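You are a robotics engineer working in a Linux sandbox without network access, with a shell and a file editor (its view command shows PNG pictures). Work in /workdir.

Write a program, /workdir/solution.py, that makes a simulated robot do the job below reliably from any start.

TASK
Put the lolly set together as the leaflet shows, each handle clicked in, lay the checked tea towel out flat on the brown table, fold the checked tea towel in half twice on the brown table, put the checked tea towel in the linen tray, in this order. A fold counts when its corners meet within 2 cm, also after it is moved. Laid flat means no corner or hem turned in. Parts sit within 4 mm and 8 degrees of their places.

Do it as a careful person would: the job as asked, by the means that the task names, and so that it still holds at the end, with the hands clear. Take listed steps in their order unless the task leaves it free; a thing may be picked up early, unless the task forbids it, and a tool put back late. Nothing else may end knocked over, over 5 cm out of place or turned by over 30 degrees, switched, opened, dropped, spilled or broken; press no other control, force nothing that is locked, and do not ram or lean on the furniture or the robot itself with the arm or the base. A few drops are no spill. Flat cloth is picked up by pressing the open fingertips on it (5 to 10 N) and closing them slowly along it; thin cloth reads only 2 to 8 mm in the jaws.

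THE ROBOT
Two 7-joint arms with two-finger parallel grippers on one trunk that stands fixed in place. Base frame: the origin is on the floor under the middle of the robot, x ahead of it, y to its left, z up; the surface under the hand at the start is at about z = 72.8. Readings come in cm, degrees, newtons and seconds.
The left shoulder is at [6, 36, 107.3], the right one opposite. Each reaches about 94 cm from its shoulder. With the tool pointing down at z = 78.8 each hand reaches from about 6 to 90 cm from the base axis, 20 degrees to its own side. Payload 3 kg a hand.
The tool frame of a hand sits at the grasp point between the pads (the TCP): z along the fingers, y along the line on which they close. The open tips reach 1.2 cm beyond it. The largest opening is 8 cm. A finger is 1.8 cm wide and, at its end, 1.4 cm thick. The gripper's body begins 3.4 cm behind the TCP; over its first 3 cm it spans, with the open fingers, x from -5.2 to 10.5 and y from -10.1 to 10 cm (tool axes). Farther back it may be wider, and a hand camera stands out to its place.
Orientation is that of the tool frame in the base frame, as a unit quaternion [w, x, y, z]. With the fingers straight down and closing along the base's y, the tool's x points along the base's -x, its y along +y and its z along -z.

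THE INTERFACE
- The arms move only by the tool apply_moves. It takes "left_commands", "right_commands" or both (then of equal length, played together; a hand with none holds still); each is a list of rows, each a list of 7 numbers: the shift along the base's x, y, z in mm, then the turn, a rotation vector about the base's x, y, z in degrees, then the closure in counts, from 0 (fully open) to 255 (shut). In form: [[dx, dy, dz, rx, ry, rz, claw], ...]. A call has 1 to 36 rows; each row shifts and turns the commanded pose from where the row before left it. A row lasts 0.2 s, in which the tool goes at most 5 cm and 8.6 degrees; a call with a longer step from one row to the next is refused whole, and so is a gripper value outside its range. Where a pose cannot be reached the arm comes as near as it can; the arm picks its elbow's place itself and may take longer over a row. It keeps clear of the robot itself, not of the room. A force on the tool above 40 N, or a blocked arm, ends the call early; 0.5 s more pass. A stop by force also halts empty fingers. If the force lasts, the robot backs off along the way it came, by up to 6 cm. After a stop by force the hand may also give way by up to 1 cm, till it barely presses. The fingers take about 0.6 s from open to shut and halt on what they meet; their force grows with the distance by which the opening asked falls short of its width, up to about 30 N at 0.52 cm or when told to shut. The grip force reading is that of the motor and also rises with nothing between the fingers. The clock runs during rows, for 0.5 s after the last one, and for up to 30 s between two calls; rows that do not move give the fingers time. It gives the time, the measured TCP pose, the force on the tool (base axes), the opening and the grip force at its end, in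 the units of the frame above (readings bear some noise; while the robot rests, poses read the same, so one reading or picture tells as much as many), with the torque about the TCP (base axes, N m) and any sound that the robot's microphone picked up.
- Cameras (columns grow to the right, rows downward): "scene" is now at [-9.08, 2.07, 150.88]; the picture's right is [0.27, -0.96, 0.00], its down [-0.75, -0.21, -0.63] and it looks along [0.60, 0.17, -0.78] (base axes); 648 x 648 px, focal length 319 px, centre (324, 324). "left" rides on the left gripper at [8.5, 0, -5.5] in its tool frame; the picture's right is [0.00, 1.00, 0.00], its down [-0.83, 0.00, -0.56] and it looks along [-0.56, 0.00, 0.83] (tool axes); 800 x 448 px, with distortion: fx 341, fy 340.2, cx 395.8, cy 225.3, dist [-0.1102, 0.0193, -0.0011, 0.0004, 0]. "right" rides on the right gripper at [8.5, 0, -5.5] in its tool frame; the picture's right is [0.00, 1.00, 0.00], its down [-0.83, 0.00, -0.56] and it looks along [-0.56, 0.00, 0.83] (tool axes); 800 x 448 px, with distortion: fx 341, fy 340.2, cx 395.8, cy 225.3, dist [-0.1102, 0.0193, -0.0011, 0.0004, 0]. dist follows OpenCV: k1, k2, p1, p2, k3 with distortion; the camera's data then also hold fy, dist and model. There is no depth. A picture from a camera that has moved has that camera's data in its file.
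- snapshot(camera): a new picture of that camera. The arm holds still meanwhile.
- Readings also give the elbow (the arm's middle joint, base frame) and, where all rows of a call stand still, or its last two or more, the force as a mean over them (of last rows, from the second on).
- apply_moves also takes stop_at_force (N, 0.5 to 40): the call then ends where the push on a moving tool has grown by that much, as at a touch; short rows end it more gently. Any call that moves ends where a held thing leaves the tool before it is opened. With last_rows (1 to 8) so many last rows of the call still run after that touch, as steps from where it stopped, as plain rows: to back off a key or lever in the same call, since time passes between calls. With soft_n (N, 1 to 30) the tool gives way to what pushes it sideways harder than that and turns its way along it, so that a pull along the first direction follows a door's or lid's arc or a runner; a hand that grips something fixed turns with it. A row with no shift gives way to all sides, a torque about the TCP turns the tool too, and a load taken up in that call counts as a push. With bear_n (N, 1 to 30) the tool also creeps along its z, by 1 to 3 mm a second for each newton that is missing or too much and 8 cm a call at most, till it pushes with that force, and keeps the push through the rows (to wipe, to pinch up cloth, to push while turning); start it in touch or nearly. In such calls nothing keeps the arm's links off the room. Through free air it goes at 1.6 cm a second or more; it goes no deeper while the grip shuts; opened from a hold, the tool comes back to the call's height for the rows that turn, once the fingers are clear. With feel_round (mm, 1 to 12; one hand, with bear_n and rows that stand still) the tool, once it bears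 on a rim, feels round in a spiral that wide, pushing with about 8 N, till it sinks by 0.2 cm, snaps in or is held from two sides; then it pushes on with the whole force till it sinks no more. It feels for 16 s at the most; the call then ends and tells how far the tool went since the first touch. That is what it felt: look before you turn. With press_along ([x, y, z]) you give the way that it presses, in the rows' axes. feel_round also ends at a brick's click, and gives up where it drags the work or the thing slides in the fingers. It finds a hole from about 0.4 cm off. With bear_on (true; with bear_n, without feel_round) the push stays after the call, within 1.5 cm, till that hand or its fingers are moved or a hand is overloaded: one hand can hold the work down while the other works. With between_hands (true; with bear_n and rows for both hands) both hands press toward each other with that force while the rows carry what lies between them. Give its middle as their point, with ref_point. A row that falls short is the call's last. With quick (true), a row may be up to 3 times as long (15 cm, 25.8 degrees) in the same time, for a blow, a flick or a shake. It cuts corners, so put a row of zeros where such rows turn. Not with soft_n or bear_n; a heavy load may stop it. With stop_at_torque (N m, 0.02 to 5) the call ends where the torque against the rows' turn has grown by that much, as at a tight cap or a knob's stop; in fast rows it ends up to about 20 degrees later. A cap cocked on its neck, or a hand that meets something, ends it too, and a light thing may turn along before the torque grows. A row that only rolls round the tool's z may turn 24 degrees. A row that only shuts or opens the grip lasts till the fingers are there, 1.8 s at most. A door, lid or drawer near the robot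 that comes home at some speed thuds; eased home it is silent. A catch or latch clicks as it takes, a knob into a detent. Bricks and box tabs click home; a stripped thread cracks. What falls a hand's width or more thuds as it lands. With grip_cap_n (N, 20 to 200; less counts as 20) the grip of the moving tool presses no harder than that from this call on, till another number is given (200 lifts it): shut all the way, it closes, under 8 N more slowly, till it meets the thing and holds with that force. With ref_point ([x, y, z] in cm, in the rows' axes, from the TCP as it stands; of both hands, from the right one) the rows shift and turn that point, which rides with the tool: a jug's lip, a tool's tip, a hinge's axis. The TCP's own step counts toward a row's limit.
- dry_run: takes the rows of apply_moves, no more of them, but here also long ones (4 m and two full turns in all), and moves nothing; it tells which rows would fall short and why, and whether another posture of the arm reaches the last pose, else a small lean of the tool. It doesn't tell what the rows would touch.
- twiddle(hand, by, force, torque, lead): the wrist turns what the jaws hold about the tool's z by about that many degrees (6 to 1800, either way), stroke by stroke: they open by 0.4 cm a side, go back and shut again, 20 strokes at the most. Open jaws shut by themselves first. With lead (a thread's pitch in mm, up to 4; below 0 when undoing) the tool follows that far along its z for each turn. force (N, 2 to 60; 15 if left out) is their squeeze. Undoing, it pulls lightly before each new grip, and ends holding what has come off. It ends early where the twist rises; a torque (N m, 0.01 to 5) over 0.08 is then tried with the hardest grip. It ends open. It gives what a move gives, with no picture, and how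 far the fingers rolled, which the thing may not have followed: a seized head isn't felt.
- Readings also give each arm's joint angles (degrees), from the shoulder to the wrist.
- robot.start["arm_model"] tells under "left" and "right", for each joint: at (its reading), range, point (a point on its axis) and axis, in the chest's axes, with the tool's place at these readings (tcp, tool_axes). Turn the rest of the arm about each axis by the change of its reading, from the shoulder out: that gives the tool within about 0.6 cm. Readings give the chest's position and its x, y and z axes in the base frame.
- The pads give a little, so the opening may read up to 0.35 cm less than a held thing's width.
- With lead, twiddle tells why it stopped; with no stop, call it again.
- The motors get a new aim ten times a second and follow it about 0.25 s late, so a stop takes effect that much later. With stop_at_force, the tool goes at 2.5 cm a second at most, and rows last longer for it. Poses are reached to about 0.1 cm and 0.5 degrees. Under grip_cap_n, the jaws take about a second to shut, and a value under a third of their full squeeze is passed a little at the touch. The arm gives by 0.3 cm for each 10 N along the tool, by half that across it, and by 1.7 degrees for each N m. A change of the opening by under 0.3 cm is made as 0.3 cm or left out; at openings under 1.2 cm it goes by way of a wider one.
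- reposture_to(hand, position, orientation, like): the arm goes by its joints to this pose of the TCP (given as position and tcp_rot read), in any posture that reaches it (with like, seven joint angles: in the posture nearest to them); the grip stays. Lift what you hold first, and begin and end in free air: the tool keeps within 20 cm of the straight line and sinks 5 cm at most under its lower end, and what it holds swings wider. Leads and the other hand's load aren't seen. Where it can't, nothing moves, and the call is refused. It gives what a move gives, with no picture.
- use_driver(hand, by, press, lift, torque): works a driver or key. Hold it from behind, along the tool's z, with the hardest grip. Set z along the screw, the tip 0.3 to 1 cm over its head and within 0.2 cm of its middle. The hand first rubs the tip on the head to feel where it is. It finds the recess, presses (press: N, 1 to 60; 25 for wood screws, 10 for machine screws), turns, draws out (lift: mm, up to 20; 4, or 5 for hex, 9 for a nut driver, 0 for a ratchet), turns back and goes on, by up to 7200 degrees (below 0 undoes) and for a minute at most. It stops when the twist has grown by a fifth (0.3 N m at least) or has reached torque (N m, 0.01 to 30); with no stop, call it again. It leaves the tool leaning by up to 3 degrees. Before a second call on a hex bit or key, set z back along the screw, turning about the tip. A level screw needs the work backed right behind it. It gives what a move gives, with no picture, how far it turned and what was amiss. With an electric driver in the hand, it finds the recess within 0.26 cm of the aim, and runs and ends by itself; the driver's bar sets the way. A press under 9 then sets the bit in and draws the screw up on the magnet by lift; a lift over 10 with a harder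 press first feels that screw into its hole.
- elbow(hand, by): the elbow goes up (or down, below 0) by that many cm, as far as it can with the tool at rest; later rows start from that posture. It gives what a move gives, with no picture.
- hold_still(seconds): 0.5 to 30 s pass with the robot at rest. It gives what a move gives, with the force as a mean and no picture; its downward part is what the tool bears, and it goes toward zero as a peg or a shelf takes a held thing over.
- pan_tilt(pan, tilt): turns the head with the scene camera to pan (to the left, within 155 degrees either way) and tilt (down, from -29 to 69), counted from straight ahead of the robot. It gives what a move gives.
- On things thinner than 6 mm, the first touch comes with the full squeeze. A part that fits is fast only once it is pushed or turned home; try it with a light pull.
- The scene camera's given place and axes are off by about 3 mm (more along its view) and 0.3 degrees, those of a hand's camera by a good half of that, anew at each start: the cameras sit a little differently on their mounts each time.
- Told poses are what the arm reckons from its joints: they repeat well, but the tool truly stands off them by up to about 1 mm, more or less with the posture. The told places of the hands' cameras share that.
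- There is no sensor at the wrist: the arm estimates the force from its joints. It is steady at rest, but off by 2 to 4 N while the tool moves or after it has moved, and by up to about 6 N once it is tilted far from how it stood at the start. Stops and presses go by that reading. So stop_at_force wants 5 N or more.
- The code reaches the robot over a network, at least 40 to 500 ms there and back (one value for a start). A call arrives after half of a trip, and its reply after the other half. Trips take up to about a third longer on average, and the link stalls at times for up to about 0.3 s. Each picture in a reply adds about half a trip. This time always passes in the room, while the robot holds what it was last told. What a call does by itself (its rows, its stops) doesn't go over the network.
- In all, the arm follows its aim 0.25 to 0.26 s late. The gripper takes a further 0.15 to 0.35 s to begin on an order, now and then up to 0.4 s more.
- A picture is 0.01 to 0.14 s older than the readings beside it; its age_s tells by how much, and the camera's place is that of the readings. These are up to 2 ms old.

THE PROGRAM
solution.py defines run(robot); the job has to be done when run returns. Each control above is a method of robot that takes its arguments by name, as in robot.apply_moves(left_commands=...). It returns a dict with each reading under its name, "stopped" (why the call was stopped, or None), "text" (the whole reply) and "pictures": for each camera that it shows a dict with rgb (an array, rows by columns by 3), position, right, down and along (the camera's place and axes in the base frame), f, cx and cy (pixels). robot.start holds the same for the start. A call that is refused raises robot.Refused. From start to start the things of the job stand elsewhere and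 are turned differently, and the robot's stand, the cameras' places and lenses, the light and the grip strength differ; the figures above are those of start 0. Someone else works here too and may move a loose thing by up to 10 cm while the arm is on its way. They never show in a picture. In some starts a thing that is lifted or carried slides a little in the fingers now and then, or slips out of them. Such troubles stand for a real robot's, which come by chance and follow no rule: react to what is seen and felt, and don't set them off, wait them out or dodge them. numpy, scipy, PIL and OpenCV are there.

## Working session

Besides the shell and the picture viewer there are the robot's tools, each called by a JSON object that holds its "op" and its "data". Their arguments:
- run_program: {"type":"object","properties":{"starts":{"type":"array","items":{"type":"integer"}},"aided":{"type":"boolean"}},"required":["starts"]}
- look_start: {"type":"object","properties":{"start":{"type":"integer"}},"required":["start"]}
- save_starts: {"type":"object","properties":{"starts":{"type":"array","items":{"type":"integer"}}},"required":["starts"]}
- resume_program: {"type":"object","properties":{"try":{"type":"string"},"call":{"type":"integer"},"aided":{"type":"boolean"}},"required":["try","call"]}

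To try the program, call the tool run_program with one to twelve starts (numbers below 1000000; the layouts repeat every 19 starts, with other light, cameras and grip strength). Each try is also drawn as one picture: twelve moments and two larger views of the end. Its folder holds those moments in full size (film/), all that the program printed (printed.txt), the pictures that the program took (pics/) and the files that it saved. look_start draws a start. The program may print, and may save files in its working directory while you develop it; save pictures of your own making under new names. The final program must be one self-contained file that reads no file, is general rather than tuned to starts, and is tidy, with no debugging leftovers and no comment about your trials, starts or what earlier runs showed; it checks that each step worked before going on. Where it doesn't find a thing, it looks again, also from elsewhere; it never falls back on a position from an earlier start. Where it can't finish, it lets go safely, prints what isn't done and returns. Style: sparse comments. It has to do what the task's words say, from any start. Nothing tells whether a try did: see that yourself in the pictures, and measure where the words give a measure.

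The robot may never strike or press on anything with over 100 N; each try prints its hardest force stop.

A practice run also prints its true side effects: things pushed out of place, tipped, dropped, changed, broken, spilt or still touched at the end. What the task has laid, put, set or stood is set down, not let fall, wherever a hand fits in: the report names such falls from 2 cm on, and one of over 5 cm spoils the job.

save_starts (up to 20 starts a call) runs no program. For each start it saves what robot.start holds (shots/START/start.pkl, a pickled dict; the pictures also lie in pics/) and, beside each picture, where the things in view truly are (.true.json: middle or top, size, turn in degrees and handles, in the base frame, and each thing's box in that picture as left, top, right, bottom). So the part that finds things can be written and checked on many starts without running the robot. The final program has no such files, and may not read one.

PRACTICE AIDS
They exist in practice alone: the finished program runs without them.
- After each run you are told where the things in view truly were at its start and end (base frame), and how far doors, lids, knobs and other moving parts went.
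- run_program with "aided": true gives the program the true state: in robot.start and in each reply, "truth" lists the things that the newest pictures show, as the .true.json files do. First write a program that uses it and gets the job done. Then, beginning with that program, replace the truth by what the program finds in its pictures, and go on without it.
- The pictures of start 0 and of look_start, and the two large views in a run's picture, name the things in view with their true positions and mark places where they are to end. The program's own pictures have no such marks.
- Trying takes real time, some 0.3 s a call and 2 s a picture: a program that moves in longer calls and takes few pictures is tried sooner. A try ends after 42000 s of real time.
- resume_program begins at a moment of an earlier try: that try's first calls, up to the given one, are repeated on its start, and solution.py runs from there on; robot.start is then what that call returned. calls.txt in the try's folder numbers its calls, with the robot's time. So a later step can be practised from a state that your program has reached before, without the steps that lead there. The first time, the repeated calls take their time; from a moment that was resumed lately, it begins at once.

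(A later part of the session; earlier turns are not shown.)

```bash
cd /workdir; cat src/00_core.py src/01_dev.py src/05_rig.py
```

```text
"""Assembles the lolly set, then spreads the tea towel, folds it twice and lays it in the tray.

Lengths are in cm and angles in degrees; poses are 4x4 matrices in the base frame.
"""
import contextlib
import functools
import itertools

import cv2
import numpy as np
from scipy import ndimage, optimize
from scipy.spatial import ConvexHull, cKDTree
from scipy.spatial.transform import Rotation

HANDS = ("left", "right")
OTHER = {"left": "right", "right": "left"}
SIDE = {"left": 1.0, "right": -1.0}
X, Y, Z = np.eye(3)
OPEN = 8.0
TIP = 1.2
ARM_RADIUS = 7.0


class Failure(Exception):
    """A step did not work."""


# ---------------------------------------------------------------- geometry

def unit(v):
    v = np.asarray(v, float)
    return v / np.maximum(np.linalg.norm(v, axis=-1, keepdims=True), 1e-12)


def norm(v):
    return np.linalg.norm(v, axis=-1)


def heading(degrees):
    return np.array([np.cos(np.radians(degrees)), np.sin(np.radians(degrees)), 0.0])


def bearing(v):
    return float(np.degrees(np.arctan2(v[1], v[0])))


def wrap(degrees, period=360.0):
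    return (degrees + period / 2) % period - period / 2


def angle_between(a, b):
    return float(np.degrees(np.arccos(np.clip(unit(a) @ unit(b), -1, 1))))


def at_height(p, z):
    return np.array([p[0], p[1], z], float)


def rot(axis, degrees):
    return cv2.Rodrigues(unit(axis) * np.radians(degrees))[0]


def rotvec(R):
    return Rotation.from_matrix(R).as_rotvec(degrees=True)


def frame(p=(0, 0, 0), R=None):
    T = np.eye(4)
    T[:3, 3] = p
    if R is not None:
        T[:3, :3] = R
    return T


def inverse(T):
    return frame(-T[:3, :3].T @ T[:3, 3], T[:3, :3].T)


def apply(T, points):
    return np.asarray(points, float) @ T[:3, :3].T + T[:3, 3]


def shifted(T, by):
    return frame(T[:3, 3] + by, T[:3, :3])


def backed(T, by):
    return shifted(T, -by * T[:3, 2])


def twist(v):
    """Small motion from three shifts and a rotation vector."""
    return frame(v[:3], cv2.Rodrigues(np.radians(np.asarray(v[3:6], float)))[0])


def aim(p, along, x_side):
    """Frame at p whose z points along `along`, with its x toward `x_side`."""
    z = unit(along)
    y = unit(np.cross(z, x_side))
    return frame(p, np.column_stack([np.cross(y, z), y, z]))


def down(p, yaw=0.0, lean=0.0):
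    """Tool pointing down with its camera at the back of `yaw`; `lean` swings the tips forward."""
    ahead = heading(yaw)
    c, s = np.cos(np.radians(lean)), np.sin(np.radians(lean))
    return aim(p, s * ahead - c * Z, -c * ahead - s * Z)


def gap(A, B):
    return float(norm(A[:3, 3] - B[:3, 3])), float(norm(rotvec(A[:3, :3] @ B[:3, :3].T)))


def blend(A, B, share):
    turn = rotvec(B[:3, :3] @ A[:3, :3].T) * share
    return frame(A[:3, 3] + share * (B[:3, 3] - A[:3, 3]), cv2.Rodrigues(np.radians(turn))[0] @ A[:3, :3])


# ---------------------------------------------------------------- pictures

class Picture:
    def __init__(self, data, camera):
        self.rgb = np.ascontiguousarray(data["rgb"])
        self.camera, self.tool, self.opening = camera, None, OPEN
        self.told = aim(data["position"], data["along"], data["right"])
        self.pose = self.told
        self.focal = np.array([data["f"], data.get("fy", data["f"])], float)
        self.centre = np.array([data["cx"], data["cy"]], float) - 0.5
        self.dist = np.array(data.get("dist", np.zeros(5)), float)
        self.height, self.width = self.rgb.shape[:2]
        self.cache = {}

    @property
    def eye(self):
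        return self.pose[:3, 3]

    def _distort(self, n):
        k1, k2, p1, p2, _ = self.dist
        x, y = n[..., 0], n[..., 1]
        r2 = np.minimum(x * x + y * y, 4.0)
        gain = 1 + k1 * r2 + k2 * r2 * r2
        return np.stack([x * gain + 2 * p1 * x * y + p2 * (r2 + 2 * x * x),
                         y * gain + p1 * (r2 + 2 * y * y) + 2 * p2 * x * y], -1)

    def depth(self, points):
        return (np.asarray(points, float) - self.eye) @ self.pose[:3, 2]

    def project(self, points):
        local = (np.asarray(points, float) - self.eye) @ self.pose[:3, :3]
        flat = np.clip(local[..., :2] / np.maximum(local[..., 2:], 1e-3), -12, 12)
        return self._distort(flat) * self.focal + self.centre

    def rays(self, pixels):
        seen = (np.asarray(pixels, float) - self.centre) / self.focal
        n = seen.copy()
        for _ in range(12 if self.dist.any() else 0):
            n += seen - self._distort(n)
        return unit(np.concatenate([n, np.ones_like(n[..., :1])], -1) @ self.pose[:3, :3].T)

    def on_plane(self, pixels, point, normal=Z):
        rays = self.rays(pixels)
        return self.eye + rays * (((point - self.eye) @ normal) / (rays @ normal))[..., None]

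    def on_level(self, pixels, z):
        return self.on_plane(pixels, z * Z)

    def inside(self, pixels, margin=0):
        u, v = pixels[..., 0], pixels[..., 1]
        return (u >= margin) & (v >= margin) & (u <= self.width - 1 - margin) & (v <= self.height - 1 - margin)


def sample(image, pixels, mode=cv2.INTER_LINEAR):
    pixels = np.asarray(pixels, np.float32)
    grid = pixels if pixels.ndim == 3 else pixels.reshape(1, -1, 2)
    return cv2.remap(image, grid, None, mode).reshape(pixels.shape[:-1] + image.shape[2:])


def triangulate(eyes, rays):
    """The point nearest to all rays, and its greatest distance from one."""
    across = [np.eye(3) - np.outer(r, r) for r in rays]
    point = np.linalg.lstsq(sum(across), sum(a @ e for a, e in zip(across, eyes)), rcond=None)[0]
    return point, max(norm(a @ (point - e)) for a, e in zip(across, eyes))


# ---------------------------------------------------------------- arms

class Arm:
    """Kinematics of one arm, for choosing poses and postures that it reaches with ease."""

    def __init__(self, start, hand):
        model = start["arm_model"][hand]
        chest = frame(start["chest position"], np.array(start["chest axes"]).T)
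        self.zero = np.array(model["at"], float)
        self.low, self.high = np.array(model["range"], float).T
        self.points = apply(chest, model["point"])
        self.axes = unit(np.array(model["axis"]) @ chest[:3, :3].T)
        self.tool = read_pose(start, hand)
        self.shoulder = self.points[0]
        self.rest = self.zero * [0, 0, 0, 1, 0, 1, 0]
        self.skews = np.array([np.cross(np.eye(3), a) for a in self.axes])

    def forward(self, joints):
        turns = np.radians(np.atleast_2d(joints) - self.zero)
        R, p = np.tile(np.eye(3), (len(turns), 1, 1)), np.zeros((len(turns), 3))
        points, axes = [], []
        for turn, point, axis, K in zip(turns.T[..., None, None], self.points, self.axes, self.skews):
            points.append(R @ point + p)
            axes.append(R @ axis)
            R = R @ (np.eye(3) + np.sin(turn) * K + (1 - np.cos(turn)) * (K @ K))
            p = points[-1] - R @ point
        return R @ self.tool[:3, 3] + p, R @ self.tool[:3, :3], np.stack(points, 1), np.stack(axes, 1)

    def tool_at(self, joints):
        p, R, _, _ = self.forward(joints)
        return frame(p[0], R[0])

    def balls(self, joints):
        """Centres of balls of ARM_RADIUS that cover the arm down to the wrist."""
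        _, tool, points, axes = self.forward(joints)
        shoulder, elbow, wrist, flange = (points[:, k] for k in (1, 3, 5, 6))
        lines = ((shoulder, elbow, 4), (elbow, wrist, 6), (wrist - 3 * axes[:, 5], wrist + 3 * axes[:, 5], 2),
                 (flange - 12 * tool[..., 2], flange - 8 * tool[..., 2], 2))
        return np.concatenate([np.linspace(a, b, n, axis=1) for a, b, n in lines], 1)

    def span(self, points):
        return norm((points - self.shoulder)[..., :2])

    def roll_room(self, joints):
        return min(joints[6] - self.low[6], self.high[6] - joints[6])

    def path(self, first, last, start, goal, shares):
        """Poses from `start` to `goal` while the joints turn evenly from `first` to `last`."""
        poses = [frame(p, R) for p, R in zip(*self.forward(first + shares[:, None] * (last - first))[:2])]
        errors = inverse(poses[0]) @ start, inverse(poses[-1]) @ goal
        return [pose @ blend(*errors, share) for pose, share in zip(poses, shares)]

    def solve(self, poses, seed=None, rounds=40):
        """Joint angles for each pose and their distance from the limits (below 0: out of reach)."""
        poses = np.asarray(poses).reshape(-1, 4, 4)
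        if seed is None:
            q = np.tile(self.rest, (len(poses), 1))
            out = poses[:, :3, 3] - self.shoulder
            q[:, 0] = np.degrees(np.arctan2(out[:, 1], out[:, 0])) * np.sign(self.axes[0, 2])
            _, R, _, axes = self.forward(q)
            quat = Rotation.from_matrix(poses[:, :3, :3] @ R.transpose(0, 2, 1)).as_quat()
            roll = 2 * np.degrees(np.arctan2((quat[:, :3] * axes[:, 6]).sum(1), quat[:, 3]))
            middle = (self.low[6] + self.high[6]) / 2
            q[:, 6] = middle + wrap(roll - middle)
        else:
            q = np.broadcast_to(seed, (len(poses), 7)).astype(float)
        for k in range(rounds + 1):
            p, R, points, axes = self.forward(q)
            turn = Rotation.from_matrix(poses[:, :3, :3] @ R.transpose(0, 2, 1)).as_rotvec()
            error = np.hstack([(poses[:, :3, 3] - p) / 40, turn])
            if k == rounds:
                break
            J = np.concatenate([np.cross(axes, p[:, None] - points) / 40, axes], 2).transpose(0, 2, 1)
            ease = (self.rest - q) * [0, 0, 0.3, 0, 0.03, 0, 0]
            ease += 0.5 * (np.maximum(self.low + 25 - q, 0) - np.maximum(q - self.high + 25, 0))
            ease = np.radians(ease)[..., None] * (k < rounds - 6)
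            step = ease + J.transpose(0, 2, 1) @ np.linalg.solve(
                J @ J.transpose(0, 2, 1) + 0.002 * np.eye(6), error[..., None] - J @ ease)
            step = np.degrees(step[..., 0])
            q = np.clip(q + step / np.maximum(np.abs(step).max(1, keepdims=True) / 20, 1), self.low, self.high)
        slack = np.minimum(q - self.low, self.high - q)
        slack[:, 3] = np.minimum(slack[:, 3], q[:, 3] - 30)
        return q, np.where(norm(error) < 0.004, slack.min(1), -1.0 - 100 * norm(error))


def read_pose(reply, hand):
    w, x, y, z = reply[hand + "_tcp_rot"]
    return frame(reply[hand + "_position"], Rotation.from_quat([x, y, z, w]).as_matrix())


import time, pickle  #D
np.set_printoptions(precision=2, suppress=True, linewidth=220)  #D
T0, CALLS, LOGFILE = time.time(), [0, 0.0], [None]  #D
def log(*a):  #D
    print(f"[{CALLS[0]} {CALLS[1]:.0f}s {time.time() - T0:.0f}r]", *(np.round(x, 2) if isinstance(x, float) or isinstance(x, tuple) and all(isinstance(y, float) for y in x) else x for x in a), file=LOGFILE[0], flush=True)  #D
PICS, LIMIT, PAR = [0], [9000], {}  #D
def note(kind, **k):  #D
    pickle.dump(dict(k, kind=kind, pic=PICS[0], call=CALLS[0]), open("notes.pkl", "ab"))  #D
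def extra(rig):  #D
    return " | ".join(l for l in rig.state["text"].split("\n") if not l.startswith(("left_", "right_", "chest", "head", "clock")) and "joints allow" not in l)  #D
class Spy:  #D
    def __init__(self, robot):  #D
        self.robot, self.start, self.Refused, self.truth = robot, robot.start, robot.Refused, []  #D
        LOGFILE[0] = open("log.txt", "w")  #D
    def __getattr__(self, name):  #D
        def call(**k):  #D
            CALLS[0] += 1  #D
            if time.time() - T0 > LIMIT[0]: raise TimeoutError  #D
            r = getattr(self.robot, name)(**k)  #D
            CALLS[1] = r.get("clock", CALLS[1]) or CALLS[1]  #D
            if name == "snapshot":  #D
                PICS[0] += 1  #D
                self.truth = r.get("truth") or []  #D
            return r  #D
        return call  #D
def dump(room, name, **more):  #D
    t = lambda x: None if x is None else (x.shape.name, x.pose)  #D
    pickle.dump(dict({k: t(getattr(room, k)) for k in ("table", "tray", "leaflet", "stand", "block")}, loose=[t(x) for x in room.loose], seated={k: t(x) for k, x in room.seated.items()}, heap=room.heap, errors=room.rig.mount_errors, mounts=room.rig.mounts, start={k: v for k, v in room.rig.robot.start.items() if k not in ('pictures', 'text', 'truth')}, **more), open(name, "wb"))  #D
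def tell(rig, text, camera=None):  #D
    camera and rig.look(camera)  #D
    t = [t for t in rig.robot.truth if t["name"] == "checked tea towel"]  #D
    log(text, *(("| true", " ".join("%.1f,%.1f,%.1f" % tuple(c) for c in t[0]["own_corners"]), t[0]["lies_open"]) if t else ()))  #D
    return np.array(t[0]["own_corners"]) if t else None  #D
def true(S, tag, cam="scene"):  #D
    cam and S.rig.look(cam); t = [t for t in S.rig.robot.truth if t["name"] == "checked tea towel"]  #D
    c = np.array(t[0]["own_corners"]) if t else np.zeros((0, 3))  #D
    log(tag, " ".join("%.1f,%.1f,%.1f" % tuple(p) for p in apply(inverse(S.site), c)), t and t[0]["lies_open"], "tcp", *(np.round(apply(inverse(S.site), backed(S.rig.pose(h), -TIP)[:3, 3]), 1) for h in HANDS if h in S.held))  #D
    return np.array([at_height(p, S.room.z) for p in c])  #D
def errs(S, tag, cam="scene"):  #D
    cam and S.rig.look(cam); t = [t for t in S.rig.robot.truth if t["name"] == "checked tea towel"]  #D
    if not t: return log(tag, "unseen", [S.rig.opening(h) for h in HANDS])  #D
    c = apply(inverse(S.site), np.array(t[0]["own_corners"]))  #D
    near = ["%d%d:%.1f(%.1f,%.1f,%.1f)" % (i, j, norm(c[i] - c[j]), *(c[j] - c[i])) for i, j in itertools.combinations(range(4), 2) if norm(c[i] - c[j]) < 9]  #D
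    log(tag, " ".join("%.1f,%.1f,%.1f" % tuple(p) for p in c), *(near if len(near) < 3 else ["max %.1f" % norm(c[:, None] - c).max()]), [S.rig.opening(h) for h in HANDS])  #D
class Rig:
    """The robot, driven by absolute poses."""

    def __init__(self, robot):
        self.robot = robot
        self.state = robot.start
        self.arms = {h: Arm(robot.start, h) for h in HANDS}
        self.asked = {h: OPEN for h in HANDS}
        self.mounts = {h: inverse(self.pose(h)) @ self.shoot(h).told for h in HANDS}
        self.mount_errors = {h: np.eye(4) for h in HANDS}

    def pose(self, hand):
        return read_pose(self.state, hand)

    def place(self, hand):
        return np.array(self.state[hand + "_position"], float)

    def opening(self, hand):
        return float(self.state[hand + "_gripper_width"])

    def force(self, hand):
        return np.array(self.state[hand + "_wrist_force"], float)

    def heard(self, *sounds):
        return any(line.startswith("heard") and sound in line for line in self.state["text"].splitlines() for sound in sounds)

    def joints(self, hand):
        return np.array(self.state[hand + "_joint angles"], float)

    def shoot(self, camera):
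        return Picture(self.robot.snapshot(camera=camera)["pictures"][camera], camera)

    def look(self, camera):
        picture = self.shoot(camera)
        if camera in HANDS:
            picture.tool, picture.opening = picture.told @ inverse(self.mounts[camera]), self.opening(camera)
            picture.pose = picture.told @ self.mount_errors[camera]
        return picture

    def row(self, hand, shift=(0, 0, 0), turn=(0, 0, 0)):
        claw = float(np.clip(255 * (1 - self.asked[hand] / OPEN), 0, 255))
        return [*(10.0 * float(s) for s in shift), *map(float, turn), claw]

    def send(self, rows, **options):
        self.state = self.robot.apply_moves(**{h + "_commands": r for h, r in rows.items()}, **options)
        return self.state["stopped"]

    def play(self, tracks, widths=None, **options):
        """Runs through one pose a row for each hand, and one opening if given; returns why it stopped early, or None."""
        count = len(next(iter(tracks.values())))
        for first in range(0, count, 36):
            rows = {}
            for hand, track in tracks.items():
                now, rows[hand] = self.pose(hand), []
                for k, goal in enumerate(track[first:first + 36], first):
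                    shift, turn = goal[:3, 3] - now[:3, 3], rotvec(goal[:3, :3] @ now[:3, :3].T)
                    share = 1 / max(1, norm(shift) / 4.95, norm(turn) / 8.55)
                    self.asked[hand] = widths[k] if widths else self.asked[hand]
                    rows[hand].append(self.row(hand, shift * share, turn * share))
                    now = blend(now, goal, share)
            stopped = self.send(rows, **options)
            if stopped:
                return stopped
        return None

    def move_both(self, goals, speed=4.0, turn=8.0, settle=1, smooth=1, **options):
        """Straight moves through each hand's list of poses, in step with each other, averaged over `smooth` rows."""
        ways = {h: [self.pose(h)] + (g if isinstance(g, list) else [g]) for h, g in goals.items()}
        tracks = {h: [] for h in ways}
        for leg in range(len(next(iter(ways.values()))) - 1):
            spans = np.array([gap(way[leg], way[leg + 1]) for way in ways.values()])
            count = max(1, int(np.ceil((spans / [speed, turn]).max())))
            for hand, way in ways.items():
                tracks[hand] += [blend(way[leg], way[leg + 1], (k + 1) / count) for k in range(count)]
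        for hand, way in ways.items():
            track = np.array(way[:1] * (smooth - 1) + tracks[hand] + way[-1:] * (settle + smooth - 1))
            tracks[hand] = [frame(track[k - smooth:k, :3, 3].mean(0), track[k - 1, :3, :3]) for k in range(smooth, len(track) + 1)]
        return self.play(tracks, **options)

    def move(self, hand, goal, **options):
        return self.move_both({hand: goal}, **options)

    def probe(self, hand, goal, speed, force):
        """Moves toward the goal until something stops the hand twice at one place; tells whether it did."""
        for _ in range(6):
            before = self.place(hand)
            if not self.move(hand, goal, speed=speed, stop_at_force=force):
                return False
            if norm(self.place(hand) - before) < 0.15:
                break
            speed = min(speed, 0.16)
        return True

    def swing(self, ways, speed):
        """Follows each hand's poses, slowly where it sinks near the table, and ends in the posture of its last joints."""
        steps = np.array([[(*gap(a, b), (a[2, 3] - b[2, 3]) * (b[2, 3] < TABLE_HEIGHT + 16)) for a, b in zip(poses, poses[1:])]
                          for poses, _ in ways.values()])
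        rows = np.concatenate([[0], np.cumsum((steps / [speed, 8.2, 1.5]).max((0, 2)) + 1e-6)])
        marks = np.interp(np.linspace(0, rows[-1], int(rows[-1]) + 2)[1:-1], rows, np.arange(len(rows)))
        stopped = self.play({h: [blend(*poses[int(m):int(m) + 2], m % 1) for m in marks] + [poses[-1]] * 2
                             for h, (poses, _) in ways.items()})
        for hand, (poses, joints) in ways.items():
            drift = np.diff(self.arms[hand].balls([self.joints(hand), joints[-1]]), axis=0)[0]
            if not stopped and (norm(drift).max() > 9 or not self.is_at(hand, poses[-1])):
                if self.place(hand)[2] > TABLE_HEIGHT + 20:
                    self.reposture(hand, poses[-1], joints[-1])
                elif drift[3, 2] > 1:
                    self.state = self.robot.elbow(hand=hand, by=float(drift[3, 2]))
                    log("  elbow", hand, drift[3], np.diff(self.arms[hand].balls([self.joints(hand), joints[-1]]), axis=0)[0][3], gap(self.pose(hand), poses[-1]))  #D
        return stopped

    def is_at(self, hand, goal, within=0.5):
        shift, turn = gap(self.pose(hand), goal)
        return shift < within and turn < 6 * within

    def reposture(self, hand, goal, joints):
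        x, y, z, w = Rotation.from_matrix(goal[:3, :3]).as_quat().tolist()
        try:
            self.state = self.robot.reposture_to(hand=hand, position=goal[:3, 3].tolist(),
                                                 orientation=[w, x, y, z], like=joints.tolist())
        except self.robot.Refused:
            if not self.is_at(hand, goal):
                raise Failure(f"the {hand} arm finds no way to its goal") from None

    def grip(self, hands, width, wait=1, **options):
        hands = [hands] if isinstance(hands, str) else list(hands)
        for hand in hands:
            self.asked[hand] = width
        self.send({h: [self.row(h)] * (1 + wait) for h in hands}, **options)
        return self.opening(hands[0])

    def rest(self, seconds=0.5):
        self.state = self.robot.hold_still(seconds=seconds)

    def turn_head(self, pan, tilt):
        self.state = self.robot.pan_tilt(pan=float(pan), tilt=float(tilt))
```

```bash
cd /workdir; cat src/30_cloth.py src/34_fold.py src/36_stow.py src/90_run.py src/95_dev.py
```

```text
# ---------------------------------------------------------------- seeing the towel

def sides_of(corners):
    return norm(np.roll(corners, -1, 0) - corners)


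class Corner:
    def __init__(self, tip, inward, angle):
        self.tip, self.inward, self.angle = tip, inward, angle


class Outline:
    """The towel's rim as a picture shows it on the table, anticlockwise in even steps."""

    STEP = 0.25

    def __init__(self, room, picture, height=0.2):
        self.plan = plan = Plan(room.table.pose, (-1, 66), (-62, 62), 0.2)
        points = plan.points + height * Z
        pixels = picture.project(points)
        seen = picture.inside(pixels, 2) & (picture.depth(points) > 0)
        seen &= sample(room.hidden(picture).astype(np.uint8), pixels, cv2.INTER_NEAREST) == 0
        stripes = sample(colour_map(picture, "check"), pixels)
        cloth = morph(seen & (np.maximum(sample(colour_map(picture, "cloth"), pixels), stripes) > 0.5), cv2.MORPH_OPEN, 1)
        self.mask = ndimage.binary_fill_holes(largest(cloth, stripes + 0.01))
        self.area = float(self.mask.sum() * plan.cell ** 2)
        if self.area < 2 or self.area > 60 and stripes[self.mask].mean() < 0.02:
            raise Failure("the towel is not to be seen")
        self.shade = np.log(sample(picture.rgb[..., 0], pixels) + 8.0, dtype=np.float32)
        self.hems = plan.points[self.mask & morph(morph(seen & ~cloth, cv2.MORPH_OPEN, 5), cv2.MORPH_DILATE, 1)]
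        rim = cv2.findContours(self.mask.astype(np.uint8), cv2.RETR_EXTERNAL, cv2.CHAIN_APPROX_NONE)[0][0][::-1, 0]
        rim = ndimage.gaussian_filter1d(rim.astype(float), 1.0, axis=0, mode="wrap")
        way = np.concatenate([[0], np.cumsum(norm(np.diff(rim, axis=0)))]) * plan.cell
        rim = np.column_stack([np.interp(np.arange(0, way[-1], self.STEP), way, c) for c in rim.T])
        self.points = plan.place(rim)
        self.sure = sample(ndimage.binary_erosion(seen, iterations=3).astype(np.uint8), rim, cv2.INTER_NEAREST) > 0

    def covers(self, points):
        return sample(self.mask.astype(np.uint8), self.plan.cells(points), cv2.INTER_NEAREST) > 0

    def corners(self, blunt=130):
        """The tips of the rim, with the way into the cloth and the angle between the edges."""
        reach = int(5 / self.STEP)
        ahead, behind = (unit(sum(np.roll(self.points, -side * k, 0) - self.points for k in range(2, reach, 2)))
                         for side in (1, -1))
        angles = np.degrees(np.arctan2(np.cross(ahead, behind)[:, 2], (ahead * behind).sum(1))) % 360
        tips = (angles == ndimage.minimum_filter1d(angles, reach, mode="wrap")) & (angles < blunt)
        tips &= ndimage.minimum_filter1d(self.sure, reach + 1, mode="wrap")
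        return [Corner(self.points[k], rot(Z, angles[k] / 2) @ ahead[k], angles[k]) for k in np.flatnonzero(tips)]

    def weave(self, spot, radius):
        """The direction of the stripes round a spot, as a bearing between -45 and 45."""
        near = (norm(self.plan.points - spot) < radius) & morph(self.mask, cv2.MORPH_ERODE, 4)
        rows, columns = (ndimage.gaussian_filter(self.shade, 1.3, order)[near] for order in ((1, 0), (0, 1)))
        slopes = columns + 1j * rows
        return wrap(np.degrees(np.angle((slopes ** 4 / (np.abs(slopes) ** 2 + 1e-9)).sum())) / 4 + bearing(self.plan.origin[:3, 0]), 90)

    def sheet(self):
        """Frame and size of the least rectangle round the towel, and how far the rim stays behind it at the most."""
        middle, turn, length, width = rectangle(self.points)
        pose = frame(middle, rot(Z, wrap(turn - 90, 180)))
        corners = apply(pose, np.sign(CORNERS) * [width / 2, length / 2, 0])
        sides = np.linspace(corners, np.roll(corners, -1, 0), 40, axis=1)
        return pose, length, width, cKDTree(self.points).query(sides)[0]

    def corner_like(self, tip, inward, within):
        """The corner that best matches the expected one."""
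        near = [c for c in self.corners(150) if norm(c.tip - tip) < within and angle_between(c.inward, inward) < 75]
        if not near:
            raise Failure("a corner of the towel is not where it should be")
        return min(near, key=lambda c: (c.tip - tip) @ inward + 0.5 * norm(c.tip - tip) + max(c.angle - 95, 0) / 15)

    def square(self, tip, inward):
        """Where the hems of a corner meet when they are drawn straight on, whatever becomes of the tip itself."""
        local = (self.hems - tip) @ np.column_stack([inward, np.cross(Z, inward), Z])
        local = local[(np.abs(norm(local) - 8.5) < 4) & (local[:, 0] > 0)]
        sides, fits = [local[side * local[:, 1] > 1] for side in (1, -1)], []
        if min(map(len, sides)) < 8:
            return tip
        for turn in range(-24, 25, 2):
            normals = np.array([heading(turn - 45), heading(turn + 45)])
            offsets = [np.median(side @ normal) for side, normal in zip(sides, normals)]
            misfit = sum(np.minimum(np.abs(s @ n - o), 0.5).mean() for s, n, o in zip(sides, normals, offsets))
            fits.append((misfit, (np.array(offsets) - 0.1) @ normals))
        misfit, meeting = min(fits, key=lambda f: f[0])
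        return tip + rot(Z, bearing(inward)) @ meeting * (norm(meeting) < 3.5)

    def reach(self, tip, inward):
        """How far the cloth sticks out beyond a point near one of its corners."""
        return float(np.max((tip - self.hems[norm(self.hems - tip) < 4]) @ inward, initial=-4))

    def span(self, corner, depth):
        """Middle and width of the cloth across a corner, as far in as fingers at that depth reach."""
        across, steps = np.cross(Z, corner.inward), np.arange(-4, 4.01, 0.2)
        lines = corner.tip + np.linspace(0, depth + 0.9, 8)[:, None, None] * corner.inward + steps[:, None] * across
        covered = np.append(steps[self.covers(lines).any(0)], 0.0)
        return corner.tip + depth * corner.inward + across * (covered.min() + covered.max()) / 2, np.ptp(covered)


class Folding(Towel):
    """Folds by lifting the towel at both ends of its middle line and laying it down to one side."""

    ROLL_ROOM = 20

    def crease(self, place, half, *stops):
        """Ways for hands that hold a crease along the y of a place."""
        return {h: [(apply(place, [ahead, SIDE[h] * half, height]), -SIDE[h] * place[:3, 1]) for ahead, height in stops] for h in HANDS}

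    def awkward(self, place, half, *aheads):
        """A rough cost of holding a crease ahead of a place: arms stretched, cramped or passing over the other hand."""
        tips, lacks = {h: apply(place, [(ahead, SIDE[h] * half, 0) for ahead in aheads]) for h in HANDS}, []
        for hand, arm in self.rig.arms.items():
            out, across = (tips[hand] - arm.shoulder) * [1, 1, 0], tips[OTHER[hand]] - tips[hand]
            aside = -SIDE[hand] * np.cross(unit(out), across)[:, 2]
            lacks += [(norm(out) - 76) / 8, (38 - norm(out)) / 10, ((out * across).sum(1) < 0) * (19 - aside) / 5]
        return (np.maximum(lacks, 0) ** 2).sum(0).max()

    def strain(self, ways, plan):
        """How awkward it is for the arms to follow their ways from given stances."""
        try:
            return np.mean([cost for cost, _ in self.track(ways, plan)])
        except Failure:
            return np.inf

    def stroke_off(self, way, stroke, width):
        """Opens the jaws on the move, so that the rear fingers lay the pinched ridges flat."""
        rows = {hand: [] for hand in HANDS}
        for share, hand in itertools.product((0.25, 0.5, 0.75, 1, 1, 1), HANDS):
            self.rig.asked[hand] = share * width
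            rows[hand].append(self.rig.row(hand, stroke / 12 * way))
        self.rig.send(rows)
        left, right = map(self.tips, HANDS)
        with contextlib.suppress(Failure):
            self.carry(self.crease(midway(left, right), norm(left - right) / 2, (stroke / 2, 1)), speed=1.0, smooth=1, settle=0)
        self.held.clear()
        self.rig.move_both({hand: shifted(backed(self.rig.pose(hand), 3), 3 * Z) for hand in HANDS}, speed=1.0)

    def half_places(self):
        """Places for the first crease, best first: the towel has to slide from there to the rim."""
        room, options = self.room, []
        things, lane = cKDTree(room.obstacles()[:, :2]), LANE.skin[LANE.skin[:, 2] < 0.1]
        for ahead, left, turn in itertools.product((3, 7), range(-4, 36, 2), range(-90, 91, 15)):
            place = room.rim @ frame(left * Y, rot(Z, turn)) @ frame(-HALF.mean(0))
            place = shifted(place, (ahead - room.rim_distance(apply(place, HALF)).min()) * room.rim[:3, 0])
            side = self.near_end(apply(place, HALF))[0]
            free = [things.query(apply(blend(side, room.rim, share), lane)[:, :2])[0].min() for share in (0, 0.25, 0.5, 0.75)]
            cost = self.awkward(place, 16.5, -24, 0) + self.awkward(side, 10.5, 4) + norm(np.divide(gap(side, room.rim), (60, 60))) ** 2
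            options.append((cost + tightness(free[0] - 2, 5.0) + tightness(min(free) - 0.5, 2.0), place))
        return [option for option in sorted(options, key=lambda option: option[0])[:12] if option[0] < np.inf]

    def near_end(self, corners):
        """The end of the folded towel that faces the rim, and the hand on the side of its hems."""
        ends = (midway(*corners[[2, 1]]), "left"), (midway(*corners[[0, 3]]), "right")
        return min(ends, key=lambda end: gap(end[0], self.room.rim)[1])

    def lifting(self, start, top, half, height):
        shares = ((0, 0.25), (0.33, 0.65), (0.67, 0.9), (1, 1))
        return joined(*(self.crease(blend(start, top, across), half, (0, up * height)) for across, up in shares))

    def fold_once(self, corners):
        """Returns the corners of the folded towel, those of the crease first."""
        places, options = self.half_places(), []
        for grips in self.middle_grips(corners, 6.5, 1.3):
            cost, plan = self.pinch_plan(grips)
            start, half = midway(grips["left"][0], grips["right"][0]), norm(grips["left"][0] - grips["right"][0]) / 2
            for rank, place in places if plan else ():
                lift = self.lifting(start, place @ frame(-(1.15 * HALF_DROP + 4) * X), half, HALF_DROP + 4)
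                lay = self.crease(place, half, (-17, HALF_DROP / 2 + 3.3), (-3, 2.5), (0, 1))
                options.append((cost + rank + self.strain(joined(lift, lay, self.crease(place, half, (6.5, 2))), plan), grips, lift, lay, place))
        log("fold options", np.array([o[0] for o in options]), np.array([p[0] for p in places])[[0, -1]])  #D
        cost, *choice = min(options, key=lambda option: option[0], default=[np.inf])
        if cost == np.inf:
            raise Failure("the arms cannot fold the towel where it lies")
        grips, lift, lay, place = choice
        log("place", apply(inverse(self.site), place[:3, 3])[:2], round(bearing(place[:3, 0]) - bearing(self.site[:3, 0])))  #D
        # The lower layer comes out a little short when the crease rolls over.
        ahead = np.cross(grips["right"][1], Z)
        self.pinch({hand: (spot - FOLD_BIAS * ahead, *rest) for hand, (spot, *rest) in grips.items()})
        self.carry(lift, speed=2.0, smooth=3)
        self.rig.rest(2.0)
        errs(self, "up 1")  #D
        self.carry(lay, speed=2.0, smooth=3)
        self.stroke_off(place[:3, 0], 6.0, 6.0)
        return apply(place, HALF)

    def check_half(self, corners):
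        corners, lacks = self.measure(corners, 0.4)
        errs(self, "FOLD1", None)  #D
        if np.abs(sides_of(corners) - [SHORT, LONG / 2] * 2).max() > 2.5:
            raise Failure("the first fold is askew")
        return corners


def midway(left, right):
    """The level frame in the middle between two points, with its y toward the first."""
    return frame((left + right) / 2, rot(Z, bearing(left - right) - 90))


def joined(*ways):
    return {hand: [stop for way in ways for stop in way[hand]] for hand in HANDS}


# ---------------------------------------------------------------- the tray

def locate_tray(room):
    room.park()
    for turn in (0, -15, 15):
        room.rig.turn_head(turn + (40 if room.tray is None else bearing(room.tray.pose[:3, 3])), 50)
        tray = find_tray(room.rig.look("scene"), room.table, room.tray)
        if tray:
            room.tray = Thing(TRAY_WALLS, tray.pose)
            log("tray", tray.pose[:3, 3], bearing(tray.pose[:3, 0]), [(t.get("centre"), t.get("yaw")) for t in room.rig.robot.truth if "tray" in t["name"]])  #D
            return tray.pose
    raise Failure("the tray is not to be seen")


def slide_tray(room, goal):
    """Takes a wall of the tray with the left hand and slides the tray to the goal."""
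    rig, arm = room.rig, room.rig.arms["left"]
    for _ in range(4):
        now = room.tray.pose
        goal = min((goal @ frame(R=rot(Z, half)) for half in (0, 180)), key=lambda p: gap(p, now)[1])
        if gap(now, goal)[0] < 1.5 and gap(now, goal)[1] < 5:
            return
        way, options = [blend(now, goal, share) for share in np.linspace(0, 1, 9)], []
        walls = (0, 15.2), (90, 11.2), (180, 15.2), (270, 11.2)
        for (turn, reach), along, flip, lean in itertools.product(walls, (0, 5, -5), (90, -90), (0, 15, -15)):
            hold = down(rot(Z, turn) @ [reach, along, 3.2], turn + flip, lean)
            joints, slack = arm.solve([pose @ hold for pose in way])
            if slack.min() > 4 and np.abs(np.diff(joints, axis=0)).max() < 45:
                options.append((reach / 4 + abs(along) / 5 + abs(lean) / 15 + max(25 - slack.min(), 0) / 5, hold, joints[0]))
        if not options:
            raise Failure("the tray is out of reach")
        _, hold, joints = min(options, key=lambda option: option[0])
        rig.asked["left"] = 3.2
        room.travel({"left": shifted(now @ hold, 5 * Z)}, {"left": joints})
        if not rig.probe("left", now @ hold, 0.5, 8) and rig.grip("left", 0.0, wait=2, grip_cap_n=200) > 0.15:
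            log("wall", hold[:3, 3], rig.opening("left"), rig.state["left_finger_force"])  #D
            rig.move("left", [pose @ hold for pose in way[1:]], speed=1.2, turn=3.5, smooth=3)
            log("slid", rig.force("left"), rig.opening("left"), rig.state["stopped"])  #D
            room.tray.pose = rig.pose("left") @ inverse(hold)
        rig.grip("left", 3.2, wait=2)
        room.go({"left": room.raised(rig.pose("left"), 8)}, speed=2.0)
        locate_tray(room)
    raise Failure("the tray does not go where it should")


# ---------------------------------------------------------------- the job

def put_towel_away(room):
    home, rim = locate_tray(room), Rim(room)
    room.rig.grip(HANDS, 0.0, grip_cap_n=200)
    rim.feel()
    for _ in range(3):
        corners = Spreading(room).spread()
        folding = Folding(room)
        try:
            side = rim.fold_again(*folding.near_end(folding.check_half(folding.fold_once(corners))))
            rim.draw_out(side)
            room.park()
            berth = rim.berth()
            errs(rim, "FOLD2")  #D
            slide_tray(room, berth @ frame(R=rot(Z, 90)))
            rim.lay_in(berth)
            return
        except Failure as trouble:
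            true(folding, f"TROUBLE {trouble}")  #D
            folding.put_down()
            rim.put_down()
        finally:
            room.park()
            errs(rim, "TRAY")  #D
            slide_tray(room, home)
            errs(rim, "END")  #D
    raise Failure("the towel is not neatly folded in the tray")


def run(robot):
    robot = Spy(robot)  #D
    room = Room(Rig(robot))
    room.go({h: shifted(room.rig.pose(h), [-4, 0, 10]) for h in HANDS})
    room.park()
    room.calibrate_cameras()
    room.find_furniture()
    try:
        Assembly(room).run()
        room.park()
        dump(room, f'room{CALLS[0]}.pkl'); log("ASSEMBLED")  #D
        put_towel_away(room)
    except Failure as trouble:
        print("Not done:", trouble)
    room.park()


_run = run  #D
def run(robot):  #D
    import traceback  #D
    try: _run(robot)  #D
    except Exception as e: log(traceback.format_exc()); print("EXC", repr(e)[:80])  #D
```

```bash
cd /workdir; cat src/35_rim.py; cat dev/xg0.py dev/xi0.py dev/xi1.py
```

```text
class Rim(Towel):
    """Takes all layers of the folded towel by their faces where one side of it sticks out over the table's rim.

    A side is a frame in the middle of that side, with its x into the cloth. A stop tells how far ahead of a side
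    and how high the near fingertips are, how far the tools lean and, optionally, how wide the jaws are.
    """

    OVERHANG, SPAN, BITE = 2.5, 10.5, 3.6
    IN_TRAY = frame(-8.0 * X)
    hems = "left"
    TRAY_STOPS = (12, 22, 35), (14.5, 16.3, 35), (12, 12.3, 35), (5.5, 4.2, 22), (BITE, 1.9, 22)

    @property
    def rim(self):
        return self.room.rim

    def abreast(self, side, ahead, height, lean=0.0, width=0.0, span=SPAN):
        return {h: backed(side @ frame((ahead, SIDE[h] * span, height), rot(Y, -lean)) @ down(width / 2 * X, -90 * SIDE[h]), TIP)
                for h in HANDS}

    def follow(self, side, *stops, **options):
        tools = [self.abreast(side, *stop) for stop in stops]
        stopped = self.rig.move_both({h: [t[h] for t in tools] for h in HANDS}, **options)
        self.check_holds()
        self.room.check(stopped, tools[-1])

    def work_jaws(self, side, first, last, rows):
        """Goes evenly from one stop to the next, opening included; the jaws are told a row ahead, as they begin late."""
        stops = np.linspace(first, last, rows + 1)
        tools = [self.abreast(side, *stop) for stop in [*stops, last]]
        self.room.check(self.rig.play({h: [t[h] for t in tools] for h in HANDS}, [*stops[1:, 3], last[3], last[3]]), tools[-1])

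    def feel(self):
        rig, self.room.rim = self.rig, self.room.rim_site()
        rig.asked.update(left=0.0, right=0.0)
        self.room.travel(self.abreast(self.rim, -4, 6))
        self.follow(self.rim, (-4, 1), speed=1.0)
        for hand in HANDS:
            if rig.probe(hand, self.abreast(self.rim, -4, -1.2)[hand], 0.4, 7) \
                    or not rig.probe(hand, self.abreast(self.rim, 2, -1.2)[hand], 0.3, 6):
                raise Failure("the table's rim is not where it was seen")
        log("felt", *(apply(inverse(self.rim), self.tips(h))[0] + 1.42 for h in HANDS), self.rim[:3, 3])  #D
        self.room.rim = midway(*(at_height(self.tips(h), self.room.z) for h in HANDS)) @ frame(1.42 * X)
        self.follow(self.rim, (-2.2, -1), (-2.2, 6), speed=1.5)

    def draw_out(self, side):
        """Slides the towel under the fingertips until that side of it overhangs."""
        rig, depth = self.rig, self.OVERHANG + 2.1
        rig.asked.update(left=0.0, right=0.0)
        self.room.travel(self.abreast(side, depth, 10))
        side = self.side_below(side)
        self.follow(side, (depth, 2), speed=0.8)
        for hand, tool in self.abreast(side, depth, -0.6).items():
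            rig.probe(hand, tool, 0.16, 6)
        way = [blend(side, self.rim @ frame(-self.OVERHANG * X), share) @ inverse(side) for share in np.linspace(0, 1, 7)[1:]]
        stopped = rig.move_both({h: [motion @ rig.pose(h) for motion in way] for h in HANDS},
                                speed=0.8, turn=3.0, settle=2, bear_n=4, press_along=[0, 0, -1])
        self.room.check(stopped, {})
        self.follow(self.rim, (2.1, 6), speed=1.5)
        errs(self, "at rim", "left")  #D

    def clears_plate(self, *stop):
        bodies = [Thing(GRIPPER, tool) for tool in self.abreast(self.rim, *stop).values()]
        return Thing(PLATE, np.eye(4)).distance(skin_of(bodies)).min() > 0.45

    def scoop(self):
        """Slips the near fingers under the overhang from the sides, lifts it with the backs of their pads and shuts the jaws on it."""
        rig = self.rig
        lean, dip = next((s for s in SCOOPS if self.clears_plate(-0.45, -s[1], s[0], OPEN, 15.5)), SCOOPS[-1])
        last = next((angle for angle in (lean, lean - 6) if self.clears_plate(-0.3, 0.4, angle)), 15)
        last = PAR.get("last", last)  #D
        rig.asked.update(left=OPEN, right=OPEN)
        # Leaning high up takes the wrists round their straight posture.
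        self.room.travel(self.abreast(self.rim, 12, 25, 10))
        self.follow(self.rim, (10, 22, lean, OPEN), (4, 8, lean, OPEN), (-0.45, 3, lean, OPEN, 15.5), speed=1.5, turn=4.0)
        self.follow(self.rim, (-0.45, -dip, lean, OPEN, 15.5), speed=0.6, settle=2)
        self.follow(self.rim, (-0.45, -dip, lean, OPEN), speed=0.6, settle=2)
        errs(self, f"under {lean} {last}", "left"); rig.look("right")  #D
        self.follow(self.rim, (-0.3, 0.4, lean, OPEN), speed=0.3)
        self.work_jaws(self.rim, (-0.3, 0.4, lean, OPEN), (-0.3, 0.4, last, 0), 12)
        self.held = dict.fromkeys(HANDS, 0)
        errs(self, "shut", "left"); rig.look("right")  #D
        self.follow(self.rim, (5, 6, max(last, 25)), (14, 21, max(last, 25)), speed=1.5, smooth=3)

    def let_go(self, side, height, lean):
        """Lays the held side down and draws the near fingers out from under it."""
        self.follow(side, (self.BITE, height, lean), speed=0.8, smooth=2)
        errs(self, "down", "left")  #D
        self.held.clear()
        self.work_jaws(side, (self.BITE, height, lean, 0), (self.BITE - 0.5, height, lean, 4), 6)
        self.follow(side, (0, height, lean, 4), (-0.6, height + 2, lean, 4), (1, height + 10, 10, 4), speed=0.7)
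        errs(self, "let go", None)  #D

    def check_packet(self, side, floor=0.0):
        """A layer that sticks out makes the folded towel longer or wider than a quarter."""
        hems = [apply(inverse(side), Outline(self.room, self.rig.look(hand), floor + 0.5).hems) for hand in HANDS]
        lengths = np.array([np.ptp(points[SIDE[hand] * points[:, 1] > 7, 0]) for hand, points in zip(HANDS, hems)])
        width = hems[0][:, 1].max() - hems[1][:, 1].min()
        errs(self, f"PACKET {lengths} {width:.1f} |", None)  #D
        if np.abs(lengths - SHORT / 2).max() > 2 or abs(width - LONG / 2) > 2:
            raise Failure("the second fold is askew")

    def side_below(self, guess, outward=0.0):
        """The side whose corners the hands' cameras see under them, measured from the towel's own corners."""
        corners = {}
        for hand in HANDS:
            outline, ahead, across = Outline(self.room, self.rig.look(hand)), guess[:3, 0], -SIDE[hand] * guess[:3, 1]
            tip = outline.corner_like(guess[:3, 3] - LONG / 4 * across, unit(ahead + across), 5.0).tip
            corners[hand] = tip - sum(outline.reach(tip, way) * way for way in (ahead, across))
        errs(self, f"below {np.ravel(apply(inverse(self.site), [*corners.values()])[:, :2])} |", None)  #D
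        if abs(norm(corners["left"] - corners["right"]) - LONG / 2) > 2.5:
            raise Failure("a side of the folded towel does not lie straight")
        return frame(corners[self.hems], midway(*corners.values())[:3, :3]) @ frame((outward - LONG / 4) * SIDE[self.hems] * Y)

    def fold_again(self, side, hems):
        """Hangs the towel from one end, draws its lower half onto the table and lays the upper half back over it."""
        self.hems = hems
        self.draw_out(side)
        self.scoop()
        self.follow(self.rim, (10, SHORT), (-4, SHORT), speed=2.0, turn=4.0, smooth=3)
        self.rig.rest(2.0)
        self.follow(self.rim, (-4, SHORT - 7), speed=1.5, smooth=2)
        self.follow(self.rim, (27.5, 15.3, 20), speed=2.0, smooth=4)
        self.follow(self.rim, (20.5, 15, 25), (14.5, 10.5, 25), speed=1.4, smooth=4)
        side = self.side_below(self.rim @ frame(3.5 * X), 0.3)
        self.follow(side, (7.5, 7.6, 25), (5.5, 4.5, 25), speed=0.8, smooth=2)
        side = self.side_below(side, 0.3)
        self.let_go(side, 1.6, 25)
        self.check_packet(side)
        return side

    def berth(self):
        """The nearest place for the tray at which both hands reach into it; its x runs across the tray."""
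        room, now, options = self.room, self.room.tray.pose, []
        things = room.obstacles(room.tray)
        taken = np.vstack([things[things[:, 2] < room.z + 1], apply(self.rim, PACKET.skin - self.OVERHANG * X)])
        kept = np.vstack([taken, apply(self.rim, PACKET.skin * [0.6, 1.25, 1] - 3 * X)])
        for ahead, left, turn in itertools.product(range(12, 40, 2), range(-4, 44, 2), range(-30, 41, 10)):
            place = self.rim @ frame((ahead, left, 0), rot(Z, turn))
            pose = min((place @ frame(R=rot(Z, quarter)) for quarter in (90, -90)), key=lambda p: gap(p, now)[1])
            overhang = max(-room.rim_distance(apply(pose, TRAY.corners)).min(), 0)
            if overhang < 3 and clearance([Thing(TRAY, pose)], kept) > 2.5 \
                    and clearance([Thing(TRAY, blend(now, pose, share)) for share in (0.25, 0.5, 0.75)], taken) > 1.5:
                options.append(((sum(gap(pose, now)) + abs(turn)) / 100 + (overhang / 3) ** 2, place))
        tools = [[self.abreast(place @ self.IN_TRAY, *stop) for stop in self.TRAY_STOPS] for _, place in options]
        costs, joints = np.array([cost for cost, _ in options]), {}
        for hand, arm in self.rig.arms.items() if options else ():
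            angles, slack = arm.solve([[stop[hand] for stop in stops] for stops in tools])
            joints[hand], slack = angles.reshape(len(tools), -1, 7), slack.reshape(len(tools), -1).min(1)
            costs += np.where(slack < 4, np.inf, np.maximum(20 - slack, 0) / 15)
        for k in np.argsort(costs)[:np.isfinite(costs).sum()]:
            if all(clearance(hand_parts(stop["left"], 1.6) + hand_parts(stop["right"], 1.6), things) > 2
                   and room.room_between({h: joints[h][k, n] for h in HANDS}) > 2 for n, stop in enumerate(tools[k])):
                log("berth", costs[k], apply(inverse(self.rim), options[k][1][:3, 3])[:2], round(gap(options[k][1], self.rim)[1]))  #D
                return options[k][1]
        raise Failure("there is no place for the tray within both arms' reach")

    def lay_in(self, berth):
        tray = min((self.room.tray.pose @ frame(R=rot(Z, quarter)) for quarter in (90, -90)), key=lambda place: gap(place, berth)[1])
        self.scoop()
        side, (over, inside, *along, last) = tray @ self.IN_TRAY, self.TRAY_STOPS
        self.follow(blend(self.rim, side, 0.5), over, speed=2.0, turn=4.0, smooth=2)
        self.follow(side, over, speed=2.0, turn=4.0, smooth=3)
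        self.rig.rest(2.0)
        self.follow(side, inside, speed=0.8, smooth=2, settle=4)
        errs(self, "inside", "left")  #D
        self.follow(side, *along, speed=1.5, smooth=3)
        self.let_go(side, *last[1:])
        self.check_packet(side, TRAY_FLOOR)


SCOOPS = (40, 3.0), (35, 2.7), (30, 2.4), (26, 2.1), (22, 2.0)


def sheet(S,tag=""):
    outline = S.overview(); pose, length, width, dents = outline.sheet()
    c=true(S, f"SHEET {outline.area/LONG/SHORT:.2f} {tag} {length:.1f} {width:.1f} corners {dents[:, 0]} hems {dents[:, 4:-4].max(1)} |", None)
    if len(c): log("   true sides", sides_of(c))
    return outline, apply(pose, np.sign(CORNERS) * [width / 2, length / 2, 0])
def touch(S, grips):
    room, rig, (_, plan) = S.room, S.rig, S.pinch_plan(grips)
    if plan is None: raise Failure("the hands cannot get at the towel")
    return touch_plan(S, plan, grips)
def touch_plan(S, plan, grips):
    room, rig = S.room, S.rig
    rig.asked.update({hand: grip[2] for hand, grip in grips.items()})
    room.travel({h: shifted(s.tool, 5 * Z) for h, s in plan.items()}, {h: s.joints for h, s in plan.items()})
    rig.move_both({h: shifted(s.tool, 1.3 * Z) for h, s in plan.items()}, speed=0.5, settle=0, stop_at_force=7)
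    for hand, stance in plan.items():
        rig.probe(hand, shifted(stance.tool, -0.6 * Z), 0.16, 6)
    log("touch", *(f"{h} {rig.place(h)[2] - s.tool[2, 3]:.2f} {rig.force(h)} lean {angle_between(s.tool[:3, 2], -Z):.0f}" for h, s in plan.items()))
    return plan
def splay(S, hand, spot, ridge, w0=3.0, f=4):
    rig = S.rig; S.room.park([OTHER[hand]])
    touch(S, {hand: (spot, ridge, w0)})
    rows = []
    for rig.asked[hand] in [w0, w0, *np.linspace(w0, OPEN, 10), OPEN, OPEN]: rows.append(rig.row(hand))
    st = rig.send({hand: rows}, bear_n=f, press_along=[0, 0, -1])
    log("splay", hand, st, rig.force(hand), S.tips(hand)[2] - S.room.z)
    rig.move(hand, shifted(rig.pose(hand), 5 * Z), speed=1.5)
def wipe(S, hand, end, way, length=13, f=2, width=0.0, far=32):
    rig, other = S.rig, OTHER[hand]
    grips = {other: (end - far * way, -way, 0.0), hand: (end, way, width)}
    _, plan = S.pinch_plan(grips)
    if plan is None: return log("no plan")
    plan[hand].tool = shifted(plan[hand].tool, -length * way)
    touch_plan(S, plan, grips)
    rig.send({other: [rig.row(other)] * 4}, bear_n=12, bear_on=True, press_along=[0, 0, -1])
    goal = shifted(rig.pose(hand), length * way)
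    for share in (0.5, 1):
        st = rig.move(hand, blend(rig.pose(hand), goal, share), speed=0.7, settle=0, bear_n=f, press_along=[0, 0, -1])
        log("wipe", hand, st, rig.force(hand), rig.force(other), S.tips(hand)[2] - S.room.z)
    rig.move_both({h: shifted(rig.pose(h), 5 * Z) for h in HANDS}, speed=1.5)
def peek(S, hand, tip, inward, tag):
    S.close_view(hand, tip + 3 * inward, inward, 20); true(S, "PEEK " + tag, None)
def slide(S, pose, by):
    rig = S.rig
    touch(S, {h: (apply(pose, [0, 14 * SIDE[h], 0]), pose[:3, 0], 0.0) for h in HANDS})
    rig.move_both({h: shifted(rig.pose(h), by) for h in HANDS}, speed=0.8, settle=2, bear_n=4, press_along=[0, 0, -1])
    rig.move_both({h: shifted(rig.pose(h), 5 * Z) for h in HANDS}, speed=1.5)
    return shifted(pose, by)
def ridge(S, half, *stops):
    return {h: [(S.at(ahead, SIDE[h] * half, height), S.way(0, -SIDE[h])) for ahead, height in stops] for h in HANDS}
def flip(S, pose):
    rig, m, half = S.rig, PAR.get("m", 2.5), PAR.get("half", 20)
    S.pinch({h: (apply(pose, [SHORT / 2 - m, half * SIDE[h], 0]), -SIDE[h] * pose[:3, 1], PAR.get("w", 2.0)) for h in HANDS})
    true(S, "PEEK held", "right")
    S.carry(ridge(S, half - 0.2, (-2, 12), (-12, 36), (18, 38), (22, 34)), speed=2.5, smooth=3); rig.rest(1.5)
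    true(S, f"PEEK up {rig.force('left')} {rig.force('right')}")
    S.carry(ridge(S, half - 0.2, (14, 28), (-11, 5), (-16, 0.6)), speed=2.5, smooth=3)
    true(S, "PEEK laid", "right")
    S.release(HANDS, 3.0)
def experiment(room,rig):
    S=Spreading(room); room.tray=Thing(TRAY_WALLS,room.tray.pose)
    outline, corners = sheet(S); pose = outline.sheet()[0]
    pose = slide(S, pose, (S.edge - 4 + SHORT / 2 - apply(inverse(S.site), pose[:3, 3])[0]) * S.way(1, 0))
    flip(S, pose)
    outline, corners = sheet(S); pose = outline.sheet()[0]
    for left in (21, 10, 0, -10, -21):
        hand = "left" if left > 0 else "right"; room.park([OTHER[hand]]); inward = pose[:3, 0]
        spot = apply(pose, [-SHORT / 2 + 1, left, 0])
        o = S.close_view(hand, spot, -SIDE[hand] * pose[:3, 1], 20); true(S, "PEEK before", None)
        spot = o.hems[np.argmin(norm((o.hems - spot) @ pose[:3, :3] * [0.2, 1, 0]))]; w = PAR.get("w0", 2.5)
        splay(S, hand, spot + (1.5 + w / 2) * inward, -SIDE[hand] * pose[:3, 1], w, PAR.get("f", 8)); true(S, "PEEK after", hand)
    sheet(S)
```

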